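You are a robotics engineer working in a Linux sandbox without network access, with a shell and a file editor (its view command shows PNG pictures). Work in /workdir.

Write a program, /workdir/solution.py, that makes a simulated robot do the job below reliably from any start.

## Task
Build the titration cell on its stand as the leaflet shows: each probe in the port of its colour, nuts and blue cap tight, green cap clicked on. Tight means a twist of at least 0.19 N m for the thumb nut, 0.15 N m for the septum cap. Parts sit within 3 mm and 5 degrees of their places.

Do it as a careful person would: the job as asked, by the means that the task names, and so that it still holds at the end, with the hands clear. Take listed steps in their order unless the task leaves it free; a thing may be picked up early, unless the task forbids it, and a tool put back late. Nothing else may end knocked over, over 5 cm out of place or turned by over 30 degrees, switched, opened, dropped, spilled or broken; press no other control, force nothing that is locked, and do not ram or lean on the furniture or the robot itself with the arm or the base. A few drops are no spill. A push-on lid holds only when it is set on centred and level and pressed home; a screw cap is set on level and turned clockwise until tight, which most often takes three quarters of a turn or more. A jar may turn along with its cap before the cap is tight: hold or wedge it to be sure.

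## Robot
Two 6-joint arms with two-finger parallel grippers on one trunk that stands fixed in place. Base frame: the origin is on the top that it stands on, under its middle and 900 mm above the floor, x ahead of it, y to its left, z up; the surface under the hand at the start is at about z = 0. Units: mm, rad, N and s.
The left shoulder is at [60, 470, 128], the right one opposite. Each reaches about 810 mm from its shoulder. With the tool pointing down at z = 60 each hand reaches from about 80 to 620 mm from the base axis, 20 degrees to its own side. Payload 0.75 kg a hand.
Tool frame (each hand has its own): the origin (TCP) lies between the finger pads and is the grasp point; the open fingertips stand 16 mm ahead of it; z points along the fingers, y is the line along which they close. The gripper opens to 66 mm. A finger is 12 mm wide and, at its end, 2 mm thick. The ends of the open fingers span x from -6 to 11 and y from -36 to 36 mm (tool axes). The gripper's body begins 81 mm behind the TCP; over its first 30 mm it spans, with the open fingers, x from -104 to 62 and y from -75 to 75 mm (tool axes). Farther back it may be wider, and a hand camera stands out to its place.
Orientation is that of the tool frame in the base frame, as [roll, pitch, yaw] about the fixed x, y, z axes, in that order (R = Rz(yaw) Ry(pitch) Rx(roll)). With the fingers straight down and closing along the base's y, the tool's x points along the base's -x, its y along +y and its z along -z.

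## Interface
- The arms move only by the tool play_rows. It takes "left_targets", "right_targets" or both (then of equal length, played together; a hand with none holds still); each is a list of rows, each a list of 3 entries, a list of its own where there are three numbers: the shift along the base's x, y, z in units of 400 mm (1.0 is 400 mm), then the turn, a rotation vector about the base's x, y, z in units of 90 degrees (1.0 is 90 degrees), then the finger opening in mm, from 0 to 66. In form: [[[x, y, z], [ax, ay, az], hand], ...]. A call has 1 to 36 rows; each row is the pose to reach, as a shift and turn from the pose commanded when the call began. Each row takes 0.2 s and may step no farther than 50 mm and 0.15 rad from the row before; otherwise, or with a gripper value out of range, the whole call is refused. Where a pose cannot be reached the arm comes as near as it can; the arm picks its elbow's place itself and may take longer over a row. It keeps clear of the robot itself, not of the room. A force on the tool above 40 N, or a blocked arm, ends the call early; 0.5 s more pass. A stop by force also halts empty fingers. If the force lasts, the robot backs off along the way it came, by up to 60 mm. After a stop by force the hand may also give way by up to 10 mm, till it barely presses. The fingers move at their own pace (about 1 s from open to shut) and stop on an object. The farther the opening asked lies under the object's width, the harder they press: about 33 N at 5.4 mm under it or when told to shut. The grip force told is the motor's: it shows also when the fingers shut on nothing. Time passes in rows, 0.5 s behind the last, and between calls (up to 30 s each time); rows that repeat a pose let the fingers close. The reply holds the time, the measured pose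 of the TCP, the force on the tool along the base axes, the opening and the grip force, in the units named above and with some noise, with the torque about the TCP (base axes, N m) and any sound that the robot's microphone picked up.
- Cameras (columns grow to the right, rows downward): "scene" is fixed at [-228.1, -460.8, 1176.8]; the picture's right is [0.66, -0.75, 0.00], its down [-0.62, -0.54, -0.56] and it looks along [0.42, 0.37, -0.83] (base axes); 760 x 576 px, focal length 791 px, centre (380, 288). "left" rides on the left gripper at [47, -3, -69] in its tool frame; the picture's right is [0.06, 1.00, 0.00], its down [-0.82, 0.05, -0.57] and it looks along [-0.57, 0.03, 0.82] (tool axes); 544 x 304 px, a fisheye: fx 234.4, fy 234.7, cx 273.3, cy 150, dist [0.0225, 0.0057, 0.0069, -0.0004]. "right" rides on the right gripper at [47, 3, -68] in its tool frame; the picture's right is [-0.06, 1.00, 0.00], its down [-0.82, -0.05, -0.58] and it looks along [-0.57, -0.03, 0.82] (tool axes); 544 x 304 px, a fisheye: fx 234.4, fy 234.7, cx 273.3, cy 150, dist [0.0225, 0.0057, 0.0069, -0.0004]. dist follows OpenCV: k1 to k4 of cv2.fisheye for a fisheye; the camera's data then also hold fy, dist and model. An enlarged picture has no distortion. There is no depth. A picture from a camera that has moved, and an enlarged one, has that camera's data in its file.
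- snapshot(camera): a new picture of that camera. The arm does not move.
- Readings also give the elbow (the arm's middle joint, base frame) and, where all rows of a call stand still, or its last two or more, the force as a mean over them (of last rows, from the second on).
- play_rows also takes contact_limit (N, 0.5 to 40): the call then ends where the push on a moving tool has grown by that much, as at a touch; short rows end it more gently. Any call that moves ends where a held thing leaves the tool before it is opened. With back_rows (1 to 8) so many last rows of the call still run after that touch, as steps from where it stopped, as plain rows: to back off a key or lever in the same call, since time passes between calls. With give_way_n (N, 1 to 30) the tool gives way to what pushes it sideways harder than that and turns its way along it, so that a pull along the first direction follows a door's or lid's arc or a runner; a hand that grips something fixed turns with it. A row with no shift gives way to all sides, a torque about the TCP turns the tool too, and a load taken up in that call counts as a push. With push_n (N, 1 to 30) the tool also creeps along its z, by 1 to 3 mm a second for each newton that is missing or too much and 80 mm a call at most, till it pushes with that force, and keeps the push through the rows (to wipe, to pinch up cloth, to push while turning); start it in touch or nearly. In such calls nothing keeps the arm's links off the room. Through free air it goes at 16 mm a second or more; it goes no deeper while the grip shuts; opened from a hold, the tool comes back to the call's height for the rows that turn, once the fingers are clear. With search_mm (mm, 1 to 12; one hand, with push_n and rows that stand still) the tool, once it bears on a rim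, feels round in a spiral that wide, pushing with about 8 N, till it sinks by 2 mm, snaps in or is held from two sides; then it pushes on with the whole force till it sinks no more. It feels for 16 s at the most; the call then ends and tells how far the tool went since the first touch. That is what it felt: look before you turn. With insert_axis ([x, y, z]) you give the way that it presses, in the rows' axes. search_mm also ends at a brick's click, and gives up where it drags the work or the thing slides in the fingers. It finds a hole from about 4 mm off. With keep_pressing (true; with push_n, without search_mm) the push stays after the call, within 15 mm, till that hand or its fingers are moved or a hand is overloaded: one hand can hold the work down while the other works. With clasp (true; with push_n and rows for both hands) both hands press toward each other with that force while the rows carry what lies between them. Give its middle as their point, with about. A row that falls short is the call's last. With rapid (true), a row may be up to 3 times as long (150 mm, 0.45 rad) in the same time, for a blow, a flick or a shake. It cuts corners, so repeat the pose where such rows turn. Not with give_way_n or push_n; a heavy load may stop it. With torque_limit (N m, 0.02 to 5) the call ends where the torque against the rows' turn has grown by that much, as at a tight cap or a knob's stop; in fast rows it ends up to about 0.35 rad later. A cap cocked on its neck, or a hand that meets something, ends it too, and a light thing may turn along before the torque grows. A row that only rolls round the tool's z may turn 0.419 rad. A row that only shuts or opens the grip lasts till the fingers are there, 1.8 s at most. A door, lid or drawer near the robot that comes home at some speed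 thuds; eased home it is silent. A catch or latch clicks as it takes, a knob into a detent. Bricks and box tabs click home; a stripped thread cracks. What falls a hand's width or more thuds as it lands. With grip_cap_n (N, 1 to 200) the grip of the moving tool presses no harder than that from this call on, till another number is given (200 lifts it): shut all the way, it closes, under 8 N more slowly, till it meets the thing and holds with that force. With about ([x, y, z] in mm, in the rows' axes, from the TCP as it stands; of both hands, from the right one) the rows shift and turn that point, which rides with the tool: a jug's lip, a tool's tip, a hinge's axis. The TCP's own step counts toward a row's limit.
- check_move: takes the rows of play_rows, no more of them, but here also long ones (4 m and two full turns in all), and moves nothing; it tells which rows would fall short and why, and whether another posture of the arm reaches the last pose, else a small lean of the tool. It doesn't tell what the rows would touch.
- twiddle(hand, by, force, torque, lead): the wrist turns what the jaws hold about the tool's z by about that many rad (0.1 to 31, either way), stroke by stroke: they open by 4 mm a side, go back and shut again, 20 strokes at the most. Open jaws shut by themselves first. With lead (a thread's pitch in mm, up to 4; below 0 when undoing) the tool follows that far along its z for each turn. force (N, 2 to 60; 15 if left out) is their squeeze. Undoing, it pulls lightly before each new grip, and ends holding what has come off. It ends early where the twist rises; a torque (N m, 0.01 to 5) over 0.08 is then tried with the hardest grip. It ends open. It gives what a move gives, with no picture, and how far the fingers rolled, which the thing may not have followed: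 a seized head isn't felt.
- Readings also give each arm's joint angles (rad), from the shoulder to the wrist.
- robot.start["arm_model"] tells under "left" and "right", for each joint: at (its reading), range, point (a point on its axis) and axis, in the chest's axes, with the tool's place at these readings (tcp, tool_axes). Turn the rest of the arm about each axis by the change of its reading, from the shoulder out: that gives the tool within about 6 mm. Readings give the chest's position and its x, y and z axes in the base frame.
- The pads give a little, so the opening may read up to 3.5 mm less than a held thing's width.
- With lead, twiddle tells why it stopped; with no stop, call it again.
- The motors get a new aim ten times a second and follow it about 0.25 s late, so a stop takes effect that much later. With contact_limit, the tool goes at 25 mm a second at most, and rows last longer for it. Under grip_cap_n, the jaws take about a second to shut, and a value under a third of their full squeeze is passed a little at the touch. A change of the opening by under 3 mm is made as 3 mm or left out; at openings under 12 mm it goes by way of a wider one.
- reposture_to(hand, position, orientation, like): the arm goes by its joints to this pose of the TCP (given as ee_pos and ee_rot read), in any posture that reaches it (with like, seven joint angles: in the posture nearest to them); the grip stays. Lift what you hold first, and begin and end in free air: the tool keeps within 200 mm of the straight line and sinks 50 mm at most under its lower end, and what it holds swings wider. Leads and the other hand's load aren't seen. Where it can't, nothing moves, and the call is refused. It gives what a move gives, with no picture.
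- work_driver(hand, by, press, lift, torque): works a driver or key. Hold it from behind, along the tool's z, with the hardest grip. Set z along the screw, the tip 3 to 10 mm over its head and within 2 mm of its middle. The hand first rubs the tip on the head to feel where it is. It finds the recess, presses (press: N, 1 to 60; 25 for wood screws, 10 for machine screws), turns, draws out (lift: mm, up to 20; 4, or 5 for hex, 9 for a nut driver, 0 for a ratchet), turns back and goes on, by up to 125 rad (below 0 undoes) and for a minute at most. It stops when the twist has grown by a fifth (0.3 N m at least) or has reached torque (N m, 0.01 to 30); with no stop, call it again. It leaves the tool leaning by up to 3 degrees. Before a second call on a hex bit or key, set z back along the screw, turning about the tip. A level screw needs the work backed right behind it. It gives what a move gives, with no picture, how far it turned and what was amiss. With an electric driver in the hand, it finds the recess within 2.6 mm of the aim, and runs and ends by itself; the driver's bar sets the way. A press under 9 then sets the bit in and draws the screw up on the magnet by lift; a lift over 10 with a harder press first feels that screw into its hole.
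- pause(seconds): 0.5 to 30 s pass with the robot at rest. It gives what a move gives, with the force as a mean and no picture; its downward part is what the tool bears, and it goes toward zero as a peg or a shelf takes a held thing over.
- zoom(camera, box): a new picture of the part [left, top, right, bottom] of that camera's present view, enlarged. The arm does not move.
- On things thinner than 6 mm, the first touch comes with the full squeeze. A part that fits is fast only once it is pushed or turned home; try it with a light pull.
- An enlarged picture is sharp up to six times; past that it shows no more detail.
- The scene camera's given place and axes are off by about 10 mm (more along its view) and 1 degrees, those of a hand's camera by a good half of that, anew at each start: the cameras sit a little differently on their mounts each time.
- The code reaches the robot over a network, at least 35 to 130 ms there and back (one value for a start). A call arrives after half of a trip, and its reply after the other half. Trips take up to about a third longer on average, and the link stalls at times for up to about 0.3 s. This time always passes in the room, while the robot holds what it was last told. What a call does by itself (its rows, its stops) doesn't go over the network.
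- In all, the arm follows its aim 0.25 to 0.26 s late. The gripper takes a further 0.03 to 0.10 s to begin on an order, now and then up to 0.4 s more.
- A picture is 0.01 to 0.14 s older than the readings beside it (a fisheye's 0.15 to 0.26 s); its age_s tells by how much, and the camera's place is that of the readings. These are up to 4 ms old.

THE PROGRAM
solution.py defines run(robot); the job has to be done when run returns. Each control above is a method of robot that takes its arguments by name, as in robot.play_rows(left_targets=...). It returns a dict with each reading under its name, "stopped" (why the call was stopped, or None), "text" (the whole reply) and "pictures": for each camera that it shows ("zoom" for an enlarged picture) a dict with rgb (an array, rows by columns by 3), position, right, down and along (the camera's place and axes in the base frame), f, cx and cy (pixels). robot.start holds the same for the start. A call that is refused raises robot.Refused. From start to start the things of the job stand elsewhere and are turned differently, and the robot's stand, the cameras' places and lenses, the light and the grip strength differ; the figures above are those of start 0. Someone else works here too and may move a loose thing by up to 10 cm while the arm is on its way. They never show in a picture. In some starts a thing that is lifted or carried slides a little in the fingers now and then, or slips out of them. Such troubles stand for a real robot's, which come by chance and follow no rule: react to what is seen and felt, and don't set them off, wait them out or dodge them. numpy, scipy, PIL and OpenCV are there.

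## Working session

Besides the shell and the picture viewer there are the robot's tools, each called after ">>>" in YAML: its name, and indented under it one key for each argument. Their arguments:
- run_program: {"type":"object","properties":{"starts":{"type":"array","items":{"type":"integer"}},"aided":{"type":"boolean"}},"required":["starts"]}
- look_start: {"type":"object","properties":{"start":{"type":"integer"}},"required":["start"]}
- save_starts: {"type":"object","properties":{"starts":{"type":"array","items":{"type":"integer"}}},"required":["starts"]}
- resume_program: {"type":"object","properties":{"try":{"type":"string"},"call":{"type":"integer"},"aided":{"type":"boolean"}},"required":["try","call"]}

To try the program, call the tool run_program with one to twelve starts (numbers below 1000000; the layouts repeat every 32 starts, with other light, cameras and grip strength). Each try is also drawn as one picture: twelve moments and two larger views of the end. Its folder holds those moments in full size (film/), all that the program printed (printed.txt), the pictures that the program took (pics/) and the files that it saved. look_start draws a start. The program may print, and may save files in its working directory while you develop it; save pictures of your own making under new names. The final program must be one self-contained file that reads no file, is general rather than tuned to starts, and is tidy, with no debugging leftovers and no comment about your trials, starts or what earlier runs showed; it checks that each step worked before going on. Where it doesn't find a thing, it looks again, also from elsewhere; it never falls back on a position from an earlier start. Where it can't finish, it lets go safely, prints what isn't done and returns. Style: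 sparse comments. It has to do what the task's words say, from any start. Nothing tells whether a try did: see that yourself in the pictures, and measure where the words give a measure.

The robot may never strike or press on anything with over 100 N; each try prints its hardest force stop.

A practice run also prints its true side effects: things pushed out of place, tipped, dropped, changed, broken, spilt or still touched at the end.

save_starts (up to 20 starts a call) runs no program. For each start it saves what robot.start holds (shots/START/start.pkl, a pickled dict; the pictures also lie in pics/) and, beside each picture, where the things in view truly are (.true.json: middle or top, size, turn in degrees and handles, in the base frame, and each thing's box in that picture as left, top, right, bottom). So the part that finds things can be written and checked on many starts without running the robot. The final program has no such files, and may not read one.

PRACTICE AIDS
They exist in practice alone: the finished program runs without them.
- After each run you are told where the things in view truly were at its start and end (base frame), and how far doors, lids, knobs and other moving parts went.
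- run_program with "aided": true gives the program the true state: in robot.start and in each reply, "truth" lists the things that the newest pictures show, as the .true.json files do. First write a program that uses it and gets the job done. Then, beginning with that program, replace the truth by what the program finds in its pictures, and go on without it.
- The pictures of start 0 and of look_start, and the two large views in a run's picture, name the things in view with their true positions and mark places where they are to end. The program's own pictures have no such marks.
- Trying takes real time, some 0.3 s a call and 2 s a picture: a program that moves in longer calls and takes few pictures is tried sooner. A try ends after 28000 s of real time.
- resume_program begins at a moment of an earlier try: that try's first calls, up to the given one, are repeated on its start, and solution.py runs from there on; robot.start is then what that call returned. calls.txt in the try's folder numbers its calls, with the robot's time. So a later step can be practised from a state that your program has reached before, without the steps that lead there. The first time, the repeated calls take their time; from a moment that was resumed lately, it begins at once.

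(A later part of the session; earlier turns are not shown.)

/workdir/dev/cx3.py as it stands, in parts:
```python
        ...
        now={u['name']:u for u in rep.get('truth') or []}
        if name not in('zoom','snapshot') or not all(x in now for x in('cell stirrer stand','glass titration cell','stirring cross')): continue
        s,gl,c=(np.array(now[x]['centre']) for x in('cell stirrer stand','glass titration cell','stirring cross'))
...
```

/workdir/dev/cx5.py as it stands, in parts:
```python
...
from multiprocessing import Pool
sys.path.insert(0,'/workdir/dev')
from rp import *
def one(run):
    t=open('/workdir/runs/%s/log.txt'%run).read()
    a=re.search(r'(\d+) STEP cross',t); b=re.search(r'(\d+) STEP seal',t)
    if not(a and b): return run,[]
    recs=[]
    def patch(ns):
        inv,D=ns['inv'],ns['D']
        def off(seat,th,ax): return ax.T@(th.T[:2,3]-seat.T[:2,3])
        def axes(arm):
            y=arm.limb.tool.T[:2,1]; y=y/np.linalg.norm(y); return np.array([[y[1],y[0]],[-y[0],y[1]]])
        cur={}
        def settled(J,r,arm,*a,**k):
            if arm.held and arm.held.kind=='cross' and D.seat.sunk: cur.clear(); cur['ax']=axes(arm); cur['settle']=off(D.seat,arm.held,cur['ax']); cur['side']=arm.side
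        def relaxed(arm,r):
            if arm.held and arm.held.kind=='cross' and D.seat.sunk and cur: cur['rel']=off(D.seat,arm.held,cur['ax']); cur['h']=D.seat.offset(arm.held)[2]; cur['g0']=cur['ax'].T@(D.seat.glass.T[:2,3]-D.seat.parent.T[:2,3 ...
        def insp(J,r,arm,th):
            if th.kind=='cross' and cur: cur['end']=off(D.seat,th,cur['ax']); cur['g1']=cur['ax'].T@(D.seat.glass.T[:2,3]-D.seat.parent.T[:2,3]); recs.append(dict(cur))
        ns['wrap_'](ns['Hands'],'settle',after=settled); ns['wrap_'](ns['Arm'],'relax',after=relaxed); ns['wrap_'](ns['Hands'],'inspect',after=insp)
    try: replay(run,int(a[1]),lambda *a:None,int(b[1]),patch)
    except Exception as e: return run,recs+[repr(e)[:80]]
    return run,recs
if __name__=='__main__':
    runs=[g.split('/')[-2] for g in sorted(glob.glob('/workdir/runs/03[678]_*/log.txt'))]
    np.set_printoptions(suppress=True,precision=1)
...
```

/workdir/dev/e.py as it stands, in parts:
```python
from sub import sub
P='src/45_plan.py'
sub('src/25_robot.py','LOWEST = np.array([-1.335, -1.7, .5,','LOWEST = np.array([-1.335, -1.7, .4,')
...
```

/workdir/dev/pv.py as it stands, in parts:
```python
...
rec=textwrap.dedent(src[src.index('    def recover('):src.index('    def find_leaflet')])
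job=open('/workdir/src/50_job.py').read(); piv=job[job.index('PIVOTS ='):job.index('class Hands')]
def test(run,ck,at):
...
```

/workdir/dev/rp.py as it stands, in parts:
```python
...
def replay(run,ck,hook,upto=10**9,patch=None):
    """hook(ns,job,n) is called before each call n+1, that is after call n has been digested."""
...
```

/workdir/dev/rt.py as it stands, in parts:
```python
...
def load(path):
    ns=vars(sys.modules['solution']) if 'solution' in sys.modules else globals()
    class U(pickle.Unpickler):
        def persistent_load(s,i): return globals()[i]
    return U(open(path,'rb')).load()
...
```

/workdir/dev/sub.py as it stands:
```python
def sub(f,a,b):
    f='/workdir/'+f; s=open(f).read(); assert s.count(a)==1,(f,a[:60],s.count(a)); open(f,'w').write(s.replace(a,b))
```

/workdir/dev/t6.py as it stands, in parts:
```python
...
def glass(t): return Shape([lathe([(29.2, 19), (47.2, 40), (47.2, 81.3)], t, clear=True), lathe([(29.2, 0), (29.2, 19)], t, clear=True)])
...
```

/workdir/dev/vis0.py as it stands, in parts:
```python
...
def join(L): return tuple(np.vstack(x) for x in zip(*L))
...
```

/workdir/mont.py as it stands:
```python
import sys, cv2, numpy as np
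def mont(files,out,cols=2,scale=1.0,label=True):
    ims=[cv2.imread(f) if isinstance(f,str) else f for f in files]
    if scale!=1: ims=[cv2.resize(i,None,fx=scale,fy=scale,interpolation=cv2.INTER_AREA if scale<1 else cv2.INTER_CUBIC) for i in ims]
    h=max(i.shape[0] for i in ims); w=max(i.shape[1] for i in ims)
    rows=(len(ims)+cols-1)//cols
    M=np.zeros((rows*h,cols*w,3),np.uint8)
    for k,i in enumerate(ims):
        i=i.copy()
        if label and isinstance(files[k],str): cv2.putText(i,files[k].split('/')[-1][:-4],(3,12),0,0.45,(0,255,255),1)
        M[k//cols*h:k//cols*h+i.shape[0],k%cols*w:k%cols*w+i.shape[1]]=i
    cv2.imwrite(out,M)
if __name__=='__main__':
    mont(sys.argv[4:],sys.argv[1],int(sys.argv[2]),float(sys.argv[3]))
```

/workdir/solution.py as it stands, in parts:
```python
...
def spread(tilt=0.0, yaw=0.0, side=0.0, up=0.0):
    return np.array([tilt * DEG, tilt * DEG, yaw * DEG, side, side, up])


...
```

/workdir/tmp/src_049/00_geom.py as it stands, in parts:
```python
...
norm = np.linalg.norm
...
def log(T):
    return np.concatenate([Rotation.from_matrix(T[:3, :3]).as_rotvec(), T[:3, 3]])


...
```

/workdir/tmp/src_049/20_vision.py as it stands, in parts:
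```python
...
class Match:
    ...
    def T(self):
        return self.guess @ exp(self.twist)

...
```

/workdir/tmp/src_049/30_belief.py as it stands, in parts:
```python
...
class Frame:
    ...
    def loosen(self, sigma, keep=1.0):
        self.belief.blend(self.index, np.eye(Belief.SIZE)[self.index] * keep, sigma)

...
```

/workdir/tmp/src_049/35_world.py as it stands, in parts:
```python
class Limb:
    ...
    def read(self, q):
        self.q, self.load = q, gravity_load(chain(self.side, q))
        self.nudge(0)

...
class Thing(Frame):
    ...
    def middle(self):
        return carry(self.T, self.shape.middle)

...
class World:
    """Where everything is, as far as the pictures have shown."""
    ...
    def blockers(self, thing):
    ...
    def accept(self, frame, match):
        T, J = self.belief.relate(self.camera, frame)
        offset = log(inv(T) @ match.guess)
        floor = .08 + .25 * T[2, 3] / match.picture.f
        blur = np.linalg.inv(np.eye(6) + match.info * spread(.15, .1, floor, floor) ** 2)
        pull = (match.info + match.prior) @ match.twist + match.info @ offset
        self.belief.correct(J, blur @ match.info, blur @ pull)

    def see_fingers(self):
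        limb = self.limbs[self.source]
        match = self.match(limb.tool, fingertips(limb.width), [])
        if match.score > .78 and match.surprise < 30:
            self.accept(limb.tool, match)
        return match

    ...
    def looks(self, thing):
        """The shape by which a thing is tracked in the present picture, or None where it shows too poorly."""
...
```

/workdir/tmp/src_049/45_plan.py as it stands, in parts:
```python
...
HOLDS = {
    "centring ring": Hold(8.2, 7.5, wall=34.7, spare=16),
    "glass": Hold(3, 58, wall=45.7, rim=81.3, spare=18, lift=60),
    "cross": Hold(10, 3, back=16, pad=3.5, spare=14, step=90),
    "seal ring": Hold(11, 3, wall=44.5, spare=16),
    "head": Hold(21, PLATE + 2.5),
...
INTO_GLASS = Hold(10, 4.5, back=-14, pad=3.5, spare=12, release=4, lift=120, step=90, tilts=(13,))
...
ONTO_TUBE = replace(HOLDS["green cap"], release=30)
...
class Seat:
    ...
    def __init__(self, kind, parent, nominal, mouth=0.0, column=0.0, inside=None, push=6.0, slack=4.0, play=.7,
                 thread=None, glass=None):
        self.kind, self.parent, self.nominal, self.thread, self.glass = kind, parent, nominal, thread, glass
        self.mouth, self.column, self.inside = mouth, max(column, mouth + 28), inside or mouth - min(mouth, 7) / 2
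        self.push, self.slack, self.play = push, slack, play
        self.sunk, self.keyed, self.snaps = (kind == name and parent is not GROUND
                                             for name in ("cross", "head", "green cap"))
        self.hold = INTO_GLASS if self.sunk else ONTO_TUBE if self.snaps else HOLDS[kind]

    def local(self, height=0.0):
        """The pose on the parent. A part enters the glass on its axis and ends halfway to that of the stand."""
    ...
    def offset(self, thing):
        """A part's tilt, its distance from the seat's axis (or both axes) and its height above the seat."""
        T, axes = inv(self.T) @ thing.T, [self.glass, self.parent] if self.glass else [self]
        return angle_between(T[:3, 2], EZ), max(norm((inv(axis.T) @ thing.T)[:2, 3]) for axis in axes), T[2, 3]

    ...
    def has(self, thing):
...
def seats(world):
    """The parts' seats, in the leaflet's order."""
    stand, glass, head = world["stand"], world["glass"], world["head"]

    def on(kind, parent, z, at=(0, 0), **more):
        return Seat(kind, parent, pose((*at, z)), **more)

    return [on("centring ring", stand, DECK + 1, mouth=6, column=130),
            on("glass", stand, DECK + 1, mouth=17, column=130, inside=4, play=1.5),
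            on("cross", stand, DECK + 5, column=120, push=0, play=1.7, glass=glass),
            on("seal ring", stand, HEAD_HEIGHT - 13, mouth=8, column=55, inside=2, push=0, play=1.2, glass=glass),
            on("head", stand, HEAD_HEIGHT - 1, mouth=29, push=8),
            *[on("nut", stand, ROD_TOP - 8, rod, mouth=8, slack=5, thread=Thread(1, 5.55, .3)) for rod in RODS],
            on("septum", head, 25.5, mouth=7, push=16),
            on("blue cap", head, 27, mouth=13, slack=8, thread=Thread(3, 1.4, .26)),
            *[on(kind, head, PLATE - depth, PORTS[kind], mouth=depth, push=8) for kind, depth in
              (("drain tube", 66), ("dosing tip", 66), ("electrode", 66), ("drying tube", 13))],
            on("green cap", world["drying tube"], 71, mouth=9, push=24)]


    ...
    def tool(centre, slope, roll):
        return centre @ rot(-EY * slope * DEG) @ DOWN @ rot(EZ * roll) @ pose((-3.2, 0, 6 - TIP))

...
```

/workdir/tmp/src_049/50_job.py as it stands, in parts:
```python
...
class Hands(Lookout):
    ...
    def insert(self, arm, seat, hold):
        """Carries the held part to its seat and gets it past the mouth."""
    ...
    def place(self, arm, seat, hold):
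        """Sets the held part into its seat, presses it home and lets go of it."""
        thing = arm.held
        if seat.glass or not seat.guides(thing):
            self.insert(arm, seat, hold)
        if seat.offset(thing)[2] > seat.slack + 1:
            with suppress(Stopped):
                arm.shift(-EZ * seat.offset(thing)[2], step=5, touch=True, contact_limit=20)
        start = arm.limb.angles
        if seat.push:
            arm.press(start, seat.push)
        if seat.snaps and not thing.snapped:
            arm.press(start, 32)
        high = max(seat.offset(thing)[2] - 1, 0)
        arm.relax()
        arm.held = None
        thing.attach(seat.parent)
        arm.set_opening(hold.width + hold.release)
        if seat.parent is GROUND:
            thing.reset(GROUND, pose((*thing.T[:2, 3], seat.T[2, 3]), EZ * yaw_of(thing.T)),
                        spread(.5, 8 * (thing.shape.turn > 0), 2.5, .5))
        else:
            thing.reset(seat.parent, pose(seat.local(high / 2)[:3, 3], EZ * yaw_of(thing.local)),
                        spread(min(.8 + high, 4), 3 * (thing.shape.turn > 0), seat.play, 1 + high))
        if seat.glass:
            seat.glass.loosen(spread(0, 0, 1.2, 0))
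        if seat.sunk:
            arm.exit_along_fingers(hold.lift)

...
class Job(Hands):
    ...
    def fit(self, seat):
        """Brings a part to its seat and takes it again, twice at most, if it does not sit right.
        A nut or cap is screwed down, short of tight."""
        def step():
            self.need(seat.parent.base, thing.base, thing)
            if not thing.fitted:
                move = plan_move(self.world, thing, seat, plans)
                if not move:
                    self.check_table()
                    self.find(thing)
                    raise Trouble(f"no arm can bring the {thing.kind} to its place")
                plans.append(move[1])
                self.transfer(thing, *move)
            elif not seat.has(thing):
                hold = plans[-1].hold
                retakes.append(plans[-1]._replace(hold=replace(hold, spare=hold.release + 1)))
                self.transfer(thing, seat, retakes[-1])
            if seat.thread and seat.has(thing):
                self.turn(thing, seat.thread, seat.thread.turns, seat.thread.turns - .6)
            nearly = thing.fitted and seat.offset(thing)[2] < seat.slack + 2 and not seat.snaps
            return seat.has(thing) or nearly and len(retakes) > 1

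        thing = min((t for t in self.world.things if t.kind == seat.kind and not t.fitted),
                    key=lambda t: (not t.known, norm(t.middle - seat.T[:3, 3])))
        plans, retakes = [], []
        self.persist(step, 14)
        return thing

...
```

```bash
cd /workdir; cat > dev/cx6.py <<'E'
import sys,glob,re,pickle,numpy as np
from multiprocessing import Pool
sys.path.insert(0,'/workdir/dev')
from rp import *
def one(run):
    t=open('/workdir/runs/%s/log.txt'%run).read()
    a=re.search(r'(\d+) STEP cross',t); b=re.search(r'(\d+) STEP seal',t)
    if not(a and b): return run,[]
    recs=[]
    def patch(ns):
        inv,D=ns['inv'],ns['D']
        def axes(arm):
            y=arm.limb.tool.T[:2,1]; y=y/np.linalg.norm(y); return np.array([[y[1],y[0]],[-y[0],y[1]]])
        cur={'ev':[]}
        def snap(J,tag):
            W=J.world; tr={u['name']:np.array(u['centre'])[:2] for u in D.truth}; s=W['stand'].T[:2,3]
            S=tr['cell stirrer stand']
            cur['ev'].append((tag,W['glass'].T[:2,3]-s,tr['glass titration cell']-S,W['cross'].middle[:2]-s,tr['stirring cross']-S))
        def watched(J,r,arm,seat,src):
            if seat.sunk and src!='scene': snap(J,'w%d'%seat.offset(arm.held)[2]); cur['ax']=axes(arm); cur['fw']=cur['ax'].T@arm.limb.tool.T[:2,2]
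        def insp(J,r,arm,th):
            if th.kind=='cross' and cur['ev']: snap(J,'end'); recs.append(dict(cur)); cur['ev']=[]
        ns['wrap_'](ns['Hands'],'watch',after=watched); ns['wrap_'](ns['Hands'],'inspect',after=insp)
    try: replay(run,int(a[1]),lambda *a:None,int(b[1]),patch)
    except Exception as e: return run,recs+[repr(e)[:80]]
    return run,recs
if __name__=='__main__':
    runs=[g.split('/')[-2] for g in sorted(glob.glob('/workdir/runs/03[678]_*/log.txt'))]
    R=Pool(2,maxtasksperchild=1).map(one,runs,1)
    pickle.dump(R,open('/workdir/tmp/cx6.pkl','wb'))
    A=[]
    for run,recs in R:
        for c in recs:
            if isinstance(c,str): print(run,c); continue
            ev=[c['ev'][0]]+c['ev'][-3:]; M=np.array([[c['ax'].T@v for v in e[1:]] for e in ev]); A.append(M)
            print(run[4:].ljust(8),' | '.join('g(%4.1f %4.1f)T(%4.1f %4.1f)'%(*m[0],*m[1]) for m in M[1:]),'c(%4.1f %4.1f)T(%4.1f %4.1f)'%(*M[-1][2],*M[-1][3]))
    A=np.array(A); np.set_printoptions(suppress=True,precision=2,linewidth=150); print(c['fw'],[e[0] for e in ev])
    for i in range(4): print(i,'g est',A[:,i,0].mean(0),'true',A[:,i,1].mean(0),A[:,i,1].std(0),'err sd',(A[:,i,0]-A[:,i,1]).std(0),'| c err',(A[:,i,2]-A[:,i,3]).mean(0),(A[:,i,2]-A[:,i,3]).std(0),'c true',A[:,i,3].mean(0),A[:,i,3].std(0))
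E
time OMP_NUM_THREADS=1 OPENBLAS_NUM_THREADS=1 python dev/cx6.py 2>&1 | tail -60
```

```text
start11  g(-0.7 -0.9)T(-0.3 -1.4) | g(-0.8 -0.9)T(-0.3 -1.4) | g( 0.5  1.8)T( 0.3  1.4) c(-1.5  2.7)T(-1.0  1.7)
start11  g( 0.5  1.8)T( 0.3  1.4) | g( 0.5  1.8)T( 0.3  1.4) | g( 0.5  1.8)T( 1.7  1.0) c( 1.4  0.0)T( 1.9 -1.2)
start16  g( 1.1  0.2)T( 1.9  0.7) | g( 1.2  0.2)T( 1.9  0.7) | g( 2.0  0.4)T( 1.9  0.7) c(-0.8  1.2)T(-0.7  1.9)
start16  g(-1.3  1.4)T(-1.5  1.3) | g(-1.2  1.3)T(-1.5  1.3) | g(-0.3 -0.3)T(-0.7 -0.8) c( 0.1 -1.9)T( 0.2 -2.8)
start19  g( 0.6  1.4)T( 0.3  2.0) | g( 0.6  1.5)T( 0.3  2.0) | g( 1.2  0.5)T( 1.1  0.8) c( 1.5  0.4)T( 1.1  0.8)
start2   g(-0.7  1.2)T(-1.4  1.8) | g(-0.7  1.3)T(-1.4  1.8) | g( 0.7 -0.2)T( 0.0  0.0) c( 1.2 -0.6)T( 1.2 -0.8)
start35  g(-0.9 -0.3)T(-0.7 -1.2) | g(-1.0 -0.3)T(-0.7 -1.2) | g( 1.6 -0.6)T( 2.4 -1.4) c( 1.5  0.2)T( 2.2 -0.5)
start37  g(-1.0 -0.4)T(-0.9 -0.5) | g(-1.0 -0.4)T(-0.9 -0.5) | g(-0.1  0.4)T( 0.4  1.3) c( 0.2  2.0)T( 0.9  2.7)
start42  g(-0.3 -0.7)T(-1.9 -1.3) | g(-0.3 -0.6)T(-1.9 -1.3) | g( 1.3  0.6)T( 1.4  0.4) c( 1.2  1.6)T( 0.5  0.9)
start46  g( 0.0  0.9)T(-0.1  1.0) | g(-0.0  0.9)T(-0.1  1.0) | g( 1.8  0.9)T( 1.8  1.3) c( 1.5  0.8)T( 2.8  1.4)
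start47  g( 0.8 -1.1)T(-1.4  0.2) | g( 0.8 -1.1)T(-1.4  0.2) | g( 1.9 -0.4)T( 2.0 -1.0) c( 0.6 -0.3)T( 0.6 -0.8)
start49  g(-0.9 -0.9)T(-0.8 -1.1) | g(-0.9 -0.9)T(-0.8 -1.1) | g( 1.6  0.6)T( 2.0  0.3) c( 1.1  2.1)T( 1.8  1.3)
start49  g( 1.6  0.6)T( 2.0  0.3) | g( 1.6  0.6)T( 2.0  0.3) | g( 1.6  0.5)T( 2.0  0.3) c( 0.1 -0.3)T( 1.1 -0.8)
start50  g(-1.0  1.3)T(-1.0  1.0) | g(-1.0  1.3)T(-1.0  1.0) | g( 1.3 -0.3)T( 2.0 -0.9) c(-0.1 -1.9)T( 1.1 -3.0)
start8   g( 0.3 -1.1)T( 0.5 -1.3) | g( 0.2 -1.2)T( 0.5 -1.3) | g( 0.8 -1.0)T( 0.9 -0.4) c( 0.1 -0.8)T( 0.9 -0.4)
start64  g(-0.7 -1.2)T(-0.8 -1.2) | g(-0.7 -1.2)T(-0.8 -1.2) | g( 2.0  0.2)T( 1.9  0.4) c( 1.8  0.7)T( 1.9  0.4)
start65  g(-1.4  0.3)T(-1.4  0.4) | g(-1.4  0.4)T(-1.4  0.4) | g(-0.6  0.6)T( 0.4  1.4) c(-1.0 -0.2)T(-0.9 -0.5)
start67  g(-1.3 -1.0)T(-0.7 -1.2) | g(-1.3 -1.1)T(-0.7 -1.2) | g( 1.2  0.1)T( 2.2 -0.4) c( 1.0  1.6)T( 0.7  1.2)
start68  g( 0.1 -1.6)T( 0.1 -1.0) | g(-0.0 -1.5)T( 0.1 -1.0) | g( 0.4 -1.6)T( 0.1 -1.0) c(-0.8 -2.0)T(-1.9 -1.3)
start70  g(-0.6  1.9)T(-1.0  1.7) | g(-0.7  2.0)T(-1.0  1.7) | g( 1.5  1.4)T( 1.7  1.0) c( 1.2  1.9)T( 1.7  1.0)
start70  g( 0.3 -2.4)T( 1.0 -2.0) | g( 0.3 -2.4)T( 1.0 -2.0) | g( 0.9 -1.0)T( 2.0 -1.0) c( 1.1 -0.1)T( 3.0  0.0)
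start71  g(-0.4  1.0)T(-0.7  2.1) | g(-0.2  1.1)T(-0.7  2.1) | g( 1.4 -0.2)T( 1.0 -0.1) c( 0.9 -1.4)T( 1.7 -2.2)
start73  g(-0.4 -1.2)T(-0.0 -1.0) | g(-0.3 -1.2)T(-0.0 -1.0) | g( 0.5 -0.6)T( 2.0 -1.0) c(-0.9  0.1)T( 1.0 -0.0)
start76  g(-0.8  1.3)T(-1.6  1.5) | g(-0.6  1.3)T(-1.6  1.5) | g( 0.4  1.6)T( 1.5  1.6) c( 0.5  0.6)T( 0.9  0.3)
start77  g(-0.9  0.6)T(-0.9  0.5) | g(-0.9  0.6)T(-0.9  0.5) | g(-1.2 -1.0)T(-1.4 -0.4) c(-5.5 -1.4)T(-7.2 -0.5)
start77  g(-1.5 -0.8)T(-2.2  0.1) | g(-1.5 -0.8)T(-2.2  0.1) | g( 0.6 -0.9)T( 0.5  0.9) c(-0.4 -0.6)T(-0.9  0.5)
start79  g(-1.4 -1.0)T(-1.6 -1.2) | g(-1.4 -1.0)T(-1.6 -1.2) | g(-0.7 -0.6)T(-0.8 -0.6) c( 0.2  0.9)T(-0.6  0.8)
start81  g(-0.0 -0.3)T( 0.0 -1.0) | g(-0.0 -0.4)T( 0.0 -1.0) | g( 1.8  0.1)T( 1.0  0.0) c( 1.2  1.3)T( 1.0  1.0)
start100 g(-0.8 -1.0)T(-0.8 -1.1) | g(-0.7 -0.9)T(-0.8 -1.1) | g( 0.1 -0.6)T( 1.0  0.1) c( 1.4  0.4)T( 2.0  0.3)
start66  g(-0.9  1.4)T(-1.4  1.8) | g(-1.0  1.4)T(-1.4  1.8) | g(-0.1  0.1)T( 0.0  0.0) c(-0.0  0.9)T(-0.2  1.0)
start69  g(-1.2  1.6)T(-0.9  2.0) | g(-1.2  1.6)T(-0.9  2.0) | g( 0.4 -0.5)T( 0.0  0.0) c(-1.5  0.1)T(-2.0  0.1)
start72  g( 0.2 -0.0)T( 1.3  0.5) | g( 0.1 -0.1)T( 1.3  0.5) | g( 0.6  0.1)T( 1.3  0.5) c( 0.6  0.7)T( 1.8  1.4)
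start74  g(-0.5 -2.0)T(-0.5 -1.9) | g(-0.5 -2.0)T(-0.5 -1.9) | g( 1.4 -0.7)T( 1.9 -0.5) c(-0.4 -0.2)T( 1.0 -0.3)
start75  g(-0.1 -1.7)T(-0.4 -1.4) | g(-0.2 -1.7)T(-0.4 -1.4) | g( 1.2 -1.0)T( 1.8 -1.3) c( 1.3 -0.5)T( 1.4 -0.4)
start76  g( 0.4 -0.5)T( 0.0  0.0) | g( 0.5 -0.5)T( 0.0  0.0) | g( 1.2 -0.1)T( 1.9  0.7) c( 0.9 -0.2)T( 0.9  0.3)
start78  g( 0.2  1.2)T( 0.7  2.1) | g( 0.1  1.2)T( 0.7  2.1) | g( 1.4  0.5)T( 2.0  0.3) c( 1.4  0.3)T( 3.0  0.5)
start80  g( 0.7 -0.2)T( 1.3 -0.6) | g( 0.7 -0.2)T( 1.3 -0.6) | g( 0.9  0.2)T( 1.9  0.6) c(-0.2  0.3)T( 0.9  0.3)
start82  g(-1.5 -0.8)T(-1.0 -1.0) | g(-1.5 -0.8)T(-1.0 -1.0) | g( 1.0 -1.0)T( 2.0 -0.9) c(-0.9 -1.8)T( 0.1 -2.0)
start83  g( 0.9  0.8)T( 0.5  1.9) | g( 1.0  0.9)T( 0.5  1.9) | g( 1.2 -0.2)T( 2.2  0.5) c( 2.8  0.2)T( 4.1  0.0)
start83  g( 1.6 -0.2)T( 2.2  0.5) | g( 1.7 -0.1)T( 2.2  0.5) | g( 1.2 -0.4)T( 2.2  0.5) c( 1.4  0.7)T( 2.4  1.5)
start99  g(-2.1 -0.4)T(-2.0 -0.4) | g(-2.1 -0.3)T(-2.0 -0.4) | g( 1.6  1.0)T( 1.8  1.4) c( 1.5  2.0)T( 1.6  2.4)
start99  g( 1.4  1.2)T( 1.6  2.4) | g( 1.4  1.2)T( 1.6  2.4) | g( 2.3  0.2)T( 2.0  0.4) c( 0.9 -0.6)T( 1.2 -0.8)
[0.23 0.01] ['w118', 'w86', 'w8', 'end']
0 g est [-0.29 -0.02] true [-0.34  0.12] [1.11 1.31] err sd [0.6  0.53] | c err [0.17 0.11] [1.09 0.83] c true [-0.52 -0.15] [1.38 1.51]
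1 g est [-0.3  -0.03] true [-0.34  0.12] [1.11 1.31] err sd [0.6  0.53] | c err [0.12 0.09] [1.2  0.77] c true [-0.34  0.09] [1.53 1.2 ]
2 g est [-0.3  -0.02] true [-0.34  0.12] [1.11 1.31] err sd [0.61 0.52] | c err [0.16 0.1 ] [1.17 0.81] c true [-0.18  0.13] [1.6  1.05]
3 g est [0.93 0.01] true [1.28 0.14] [0.93 0.82] err sd [0.57 0.54] | c err [-0.4   0.08] [0.78 0.57] c true [0.8  0.13] [1.77 1.26]
real	0m43.759s
user	1m18.268s
sys	0m2.045s
```

```bash
cd /workdir; python - <<'E'
import pickle,numpy as np
np.set_printoptions(suppress=True,precision=2)
R=pickle.load(open('tmp/cx6.pkl','rb')); A=[]
for run,recs in R:
    for c in recs:
        M=np.array([[c['ax'].T@v for v in e[1:]] for e in c['ev'][-2:]])
        if abs(M[1,3]).max()<6: A.append(M)
A=np.array(A); g0e,g0,g1,c1=A[:,0,0],A[:,0,1],A[:,1,1],A[:,1,3]
for nm,y in(('c',c1),('c-g',c1-g1),('g1',g1),('est c',A[:,1,2]),('est c-g',A[:,1,2]-A[:,1,0])):
    for k in(0,1):
        X=np.c_[np.ones(len(A)),g0e[:,k]]; b=np.linalg.lstsq(X,y[:,k],rcond=None)[0]; r=y[:,k]-X@b
        print(nm,'xy'[k],b,'+-%.2f'%(r.std()/g0e[:,k].std()/len(A)**.5),'sd %.2f -> %.2f'%(y[:,k].std(),r.std()))
nm=lambda v:np.linalg.norm(v,axis=1)
for share in(.5,.7,.85,1):
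  for back in(0,.3,.6):
    d=(share-.5)*g0e-(back,0)
    print(share,back,'rms stand %.2f glass %.2f  >2.7: %d %d'%(np.sqrt((nm(c1+d)**2).mean()),np.sqrt((nm(c1+d-g1)**2).mean()),(nm(c1+d)>2.7).sum(),(nm(c1+d-g1)>2.7).sum()))
E
```

```text
c x [1.13 0.48] +-0.20 sd 1.28 -> 1.20
c y [ 0.14 -0.19] +-0.17 sd 1.27 -> 1.25
c-g x [-0.32  0.1 ] +-0.17 sd 1.00 -> 0.99
c-g y [-0.03 -0.48] +-0.12 sd 1.06 -> 0.90
g1 x [1.45 0.38] +-0.13 sd 0.84 -> 0.77
g1 y [0.17 0.29] +-0.10 sd 0.83 -> 0.75
est c x [0.62 0.27] +-0.16 sd 0.98 -> 0.95
est c y [ 0.25 -0.06] +-0.15 sd 1.13 -> 1.12
est c-g x [-0.46 -0.08] +-0.16 sd 0.94 -> 0.94
est c-g y [ 0.2  -0.41] +-0.10 sd 0.89 -> 0.76
0.5 0 rms stand 2.06 glass 1.50  >2.7: 10 1
0.5 0.3 rms stand 1.93 glass 1.60  >2.7: 7 1
0.5 0.6 rms stand 1.85 glass 1.74  >2.7: 5 2
0.7 0 rms stand 2.07 glass 1.47  >2.7: 6 0
0.7 0.3 rms stand 1.95 glass 1.58  >2.7: 6 2
0.7 0.6 rms stand 1.88 glass 1.73  >2.7: 5 5
0.85 0 rms stand 2.10 glass 1.48  >2.7: 5 1
0.85 0.3 rms stand 2.00 glass 1.60  >2.7: 7 3
0.85 0.6 rms stand 1.93 glass 1.76  >2.7: 5 6
1 0 rms stand 2.16 glass 1.53  >2.7: 7 2
1 0.3 rms stand 2.06 glass 1.65  >2.7: 7 4
1 0.6 rms stand 2.00 glass 1.82  >2.7: 7 7
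```

```bash
cd /workdir; cat > dev/cx7.py <<'E'
import sys,glob,re,pickle,copy,numpy as np
from multiprocessing import Pool
sys.path.insert(0,'/workdir/dev')
from rp import *
SET=[(0,0,.15),(1.5,0,.15),(1.5,2,.15),(3,3,.15),(0,0,.05),(1.5,2,.05),(3,3,.05)]
def one(run):
    t=open('/workdir/runs/%s/log.txt'%run).read()
    a=re.search(r'(\d+) STEP cross',t); b=re.search(r'(\d+) STEP seal',t)
    if not(a and b): return run,[]
    recs=[]
    def patch(ns):
        inv,D=ns['inv'],ns['D']; cur={}
        def axes(arm):
            y=arm.limb.tool.T[:2,1]; y=y/np.linalg.norm(y); return np.array([[y[1],y[0]],[-y[0],y[1]]])
        old=ns['World'].take_in; World=ns['World']
        def track(W,thing,least):
            match = W.match(thing, W.looks(thing), W.blockers(thing))
            if match.score>.55 and match.surprise<30 and match.shown>least: W.accept(thing,match); return True
        def take_in(W,source,data):
            if cur.get('on') and source!='scene':
                cur['on']=False; tr={u['name']:np.array(u['centre'])[:2] for u in D.truth}; S=tr['cell stirrer stand']; out=[]
                W.picture=None
                for lg,lc,least in SET:
                    V=copy.deepcopy(W,{id(ns['GROUND']):ns['GROUND']})
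                    V['glass'].loosen(ns['spread'](0,0,lg,0)); V['cross'].loosen(ns['spread'](0,0,lc,0))
                    old(V,source,data); V.see_fingers(); D.ms=[]
                    seen=[track(V,V[k],least) for k in('stand','glass','cross')]
                    s=V['stand'].T[:2,3]
                    out.append([cur['ax'].T@v for v in(V['glass'].T[:2,3]-s,tr['glass titration cell']-S,V['cross'].middle[:2]-s,tr['stirring cross']-S)]+[(bool(seen[0]),bool(seen[2]))])
                recs.append(out)
            old(W,source,data)
        World.take_in=take_in
        def insp(J,arm,th):
            if th.kind=='cross': cur['on']=True; cur['ax']=axes(arm)
        ns['wrap_'](ns['Hands'],'inspect',before=insp)
    try: replay(run,int(a[1]),lambda *a:None,int(b[1]),patch)
    except Exception as e:
        import traceback; traceback.print_exc()
    return run,recs
if __name__=='__main__':
    runs=[g.split('/')[-2] for g in sorted(glob.glob('/workdir/runs/03[678]_*/log.txt'))]
    R=Pool(2,maxtasksperchild=1).map(one,runs,1)
    A=np.array([c for r,recs in R for c in recs],float); pickle.dump(A,open('/workdir/tmp/cx7.pkl','wb')); np.set_printoptions(suppress=True,precision=2,linewidth=170)
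    for i,s in enumerate(SET):
        eg,ec=A[:,i,0]-A[:,i,1],A[:,i,2]-A[:,i,3]
        print(s,'seen',A[:,i,4].mean(0),'g',eg.mean(0),eg.std(0),'c',ec.mean(0),ec.std(0),'c-g',(ec-eg).mean(0),(ec-eg).std(0))
E
time OMP_NUM_THREADS=1 OPENBLAS_NUM_THREADS=1 python dev/cx7.py 2>&1 | tail -20
```

```text
(0, 0, 0.15) seen [0.57 1.  ] g [-0.47 -0.12] [0.57 0.56] c [-0.47  0.06] [0.84 0.7 ] c-g [0.01 0.18] [0.68 0.52]
(1.5, 0, 0.15) seen [0.57 1.  ] g [-0.36 -0.12] [0.58 0.56] c [-0.39  0.08] [0.79 0.61] c-g [-0.03  0.2 ] [0.63 0.39]
(1.5, 2, 0.15) seen [0.57 1.  ] g [-0.32 -0.12] [0.56 0.55] c [-0.2   0.08] [0.76 0.58] c-g [0.12 0.2 ] [0.63 0.41]
(3, 3, 0.15) seen [0.57 1.  ] g [-0.22 -0.11] [0.54 0.56] c [-0.19  0.03] [0.76 0.65] c-g [0.03 0.15] [0.63 0.49]
(0, 0, 0.05) seen [0.95 1.  ] g [-0.36 -0.12] [0.56 0.53] c [-0.4   0.05] [0.82 0.65] c-g [-0.04  0.17] [0.67 0.53]
(1.5, 2, 0.05) seen [0.95 1.  ] g [-0.27 -0.11] [0.55 0.55] c [-0.23  0.06] [0.76 0.57] c-g [0.04 0.18] [0.61 0.41]
(3, 3, 0.05) seen [0.95 1.  ] g [-0.24 -0.11] [0.55 0.55] c [-0.26  0.05] [0.75 0.62] c-g [-0.02  0.17] [0.61 0.48]
real	0m54.736s
user	1m37.898s
sys	0m2.724s
```

```bash
cd /workdir; python - <<'E'
import pickle,numpy as np
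A=pickle.load(open('tmp/cx7.pkl','rb')); nm=lambda v:np.linalg.norm(v,axis=1)
for i in(0,2):
    ge,g,ce,c=(A[:,i,k] for k in range(4))
    for name,m,ts in(('axes',np.maximum(nm(ce),nm(ce-ge)),(1.8,2,2.2,2.4,2.6)),('mid',nm(ce-ge/2),(1.3,1.5,1.7,1.9,2.1))):
        for t in ts:
            ok=m<t; print(i,name,t,'pass %.2f'%ok.mean(),'true |c| top',np.sort(nm(c[ok]))[-5:].round(1),'|c-g| top',np.sort(nm((c-g)[ok]))[-3:].round(1))
ge,g,ce,c=(A[:,2,k] for k in range(4))
print('est mid offset mean',(ce-ge/2).mean(0).round(2),(ce-ge/2).std(0).round(2),'true',(c-g/2).mean(0).round(2),(c-g/2).std(0).round(2))
E
```

```text
0 axes 1.8 pass 0.62 true |c| top [2.8 2.8 3.  3.  3.2] |c-g| top [2.2 2.2 2.2]
0 axes 2 pass 0.71 true |c| top [2.8 2.8 3.  3.  3.2] |c-g| top [2.2 2.2 2.2]
0 axes 2.2 pass 0.86 true |c| top [2.8 3.  3.  3.2 3.2] |c-g| top [2.2 2.2 2.2]
0 axes 2.4 pass 0.88 true |c| top [2.8 3.  3.  3.2 3.2] |c-g| top [2.2 2.2 2.2]
0 axes 2.6 pass 0.90 true |c| top [2.8 3.  3.  3.2 3.2] |c-g| top [2.2 2.2 2.2]
0 mid 1.3 pass 0.57 true |c| top [2.8 2.8 3.  3.  3.2] |c-g| top [1.4 2.2 2.2]
0 mid 1.5 pass 0.67 true |c| top [2.8 2.8 3.  3.  3.2] |c-g| top [2.2 2.2 2.2]
0 mid 1.7 pass 0.79 true |c| top [2.8 2.8 3.  3.  3.2] |c-g| top [2.2 2.2 2.2]
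0 mid 1.9 pass 0.88 true |c| top [2.8 2.8 3.  3.  3.2] |c-g| top [2.2 2.2 2.2]
0 mid 2.1 pass 0.93 true |c| top [2.8 3.  3.  3.2 3.2] |c-g| top [2.2 2.2 2.8]
2 axes 1.8 pass 0.45 true |c| top [2.  2.2 2.8 3.  3. ] |c-g| top [1.4 1.4 2.2]
2 axes 2 pass 0.57 true |c| top [2.2 2.8 2.8 3.  3. ] |c-g| top [2.2 2.2 2.2]
2 axes 2.2 pass 0.69 true |c| top [2.8 2.8 3.  3.  3.2] |c-g| top [2.2 2.2 2.2]
2 axes 2.4 pass 0.74 true |c| top [2.8 2.8 3.  3.  3.2] |c-g| top [2.2 2.2 2.2]
2 axes 2.6 pass 0.81 true |c| top [2.8 3.  3.  3.2 3.2] |c-g| top [2.2 2.2 2.2]
2 mid 1.3 pass 0.45 true |c| top [1.4 2.  2.2 3.  3. ] |c-g| top [1.4 1.4 1.4]
2 mid 1.5 pass 0.52 true |c| top [2.2 2.2 2.8 3.  3. ] |c-g| top [1.4 1.4 2.2]
2 mid 1.7 pass 0.57 true |c| top [2.2 2.2 2.8 3.  3. ] |c-g| top [2.  2.2 2.2]
2 mid 1.9 pass 0.74 true |c| top [2.8 2.8 3.  3.  3.2] |c-g| top [2.2 2.2 2.2]
2 mid 2.1 pass 0.81 true |c| top [2.8 3.  3.  3.2 3.2] |c-g| top [2.2 2.2 2.2]
est mid offset mean [0.12 0.2 ] [1.51 0.99] true [0.16 0.06] [1.48 1.08]
```

```bash
cd /workdir; cat > tmp/ed.py <<'E'
from sub import sub
sub('src/45_plan.py', "column=120, push=0, play=1.7, glass=glass)", "column=120, push=0, play=2.6, glass=glass)")
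sub('src/45_plan.py', """        self.hold = INTO_GLASS if self.sunk else ONTO_TUBE if self.snaps else HOLDS[kind]
""", """        self.hold = INTO_GLASS if self.sunk else ONTO_TUBE if self.snaps else HOLDS[kind]
        self.retakes = 4 if self.sunk else 2
""")
sub('src/50_job.py', "seat.glass.loosen(spread(0, 0, 1.2, 0))", "seat.glass.loosen(spread(0, 0, 1.9 if seat.sunk else 1.2, 0))")
sub('src/50_job.py', '''        """Brings a part to its seat and takes it again, twice at most, if it does not sit right.
        A nut or cap is screwed down, short of tight."""
        def step():
''', '''        """Brings a part to its seat and takes it again, a few times at most, if it does not sit right.
        A nut or cap is screwed down, short of tight."""
        def sits():
            nearly = thing.fitted and seat.offset(thing)[2] < seat.slack + 2 and not seat.snaps
            return seat.has(thing) or nearly and len(retakes) >= seat.retakes

        def step():
''')
sub('src/50_job.py', "            elif not seat.has(thing):\n", "            elif not sits():\n")
sub('src/50_job.py', """            nearly = thing.fitted and seat.offset(thing)[2] < seat.slack + 2 and not seat.snaps
            return seat.has(thing) or nearly and len(retakes) > 1
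""", """            return sits()
""")
E
cd dev; PYTHONPATH=. python ../tmp/ed.py; cd ..; python dev/build.py; diff tmp/solution_049.py solution.py; python -m py_compile solution.py && awk 'length>120' solution.py | wc -l; cp solution.py tmp/solution_050.py; rm -rf tmp/src_050; cp -r src tmp/src_050
```

```text
1586a1587
>         self.retakes = 4 if self.sunk else 2
1631c1632
<             on("cross", stand, DECK + 5, column=120, push=0, play=1.7, glass=glass),
---
>             on("cross", stand, DECK + 5, column=120, push=0, play=2.6, glass=glass),
2261c2262
<             seat.glass.loosen(spread(0, 0, 1.2, 0))
---
>             seat.glass.loosen(spread(0, 0, 1.9 if seat.sunk else 1.2, 0))
2481c2482
<         """Brings a part to its seat and takes it again, twice at most, if it does not sit right.
---
>         """Brings a part to its seat and takes it again, a few times at most, if it does not sit right.
2482a2484,2487
>         def sits():
>             nearly = thing.fitted and seat.offset(thing)[2] < seat.slack + 2 and not seat.snaps
>             return seat.has(thing) or nearly and len(retakes) >= seat.retakes
> 
2493c2498
<             elif not seat.has(thing):
---
>             elif not sits():
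2499,2500c2504
<             nearly = thing.fitted and seat.offset(thing)[2] < seat.slack + 2 and not seat.snaps
<             return seat.has(thing) or nearly and len(retakes) > 1
---
>             return sits()
0
```

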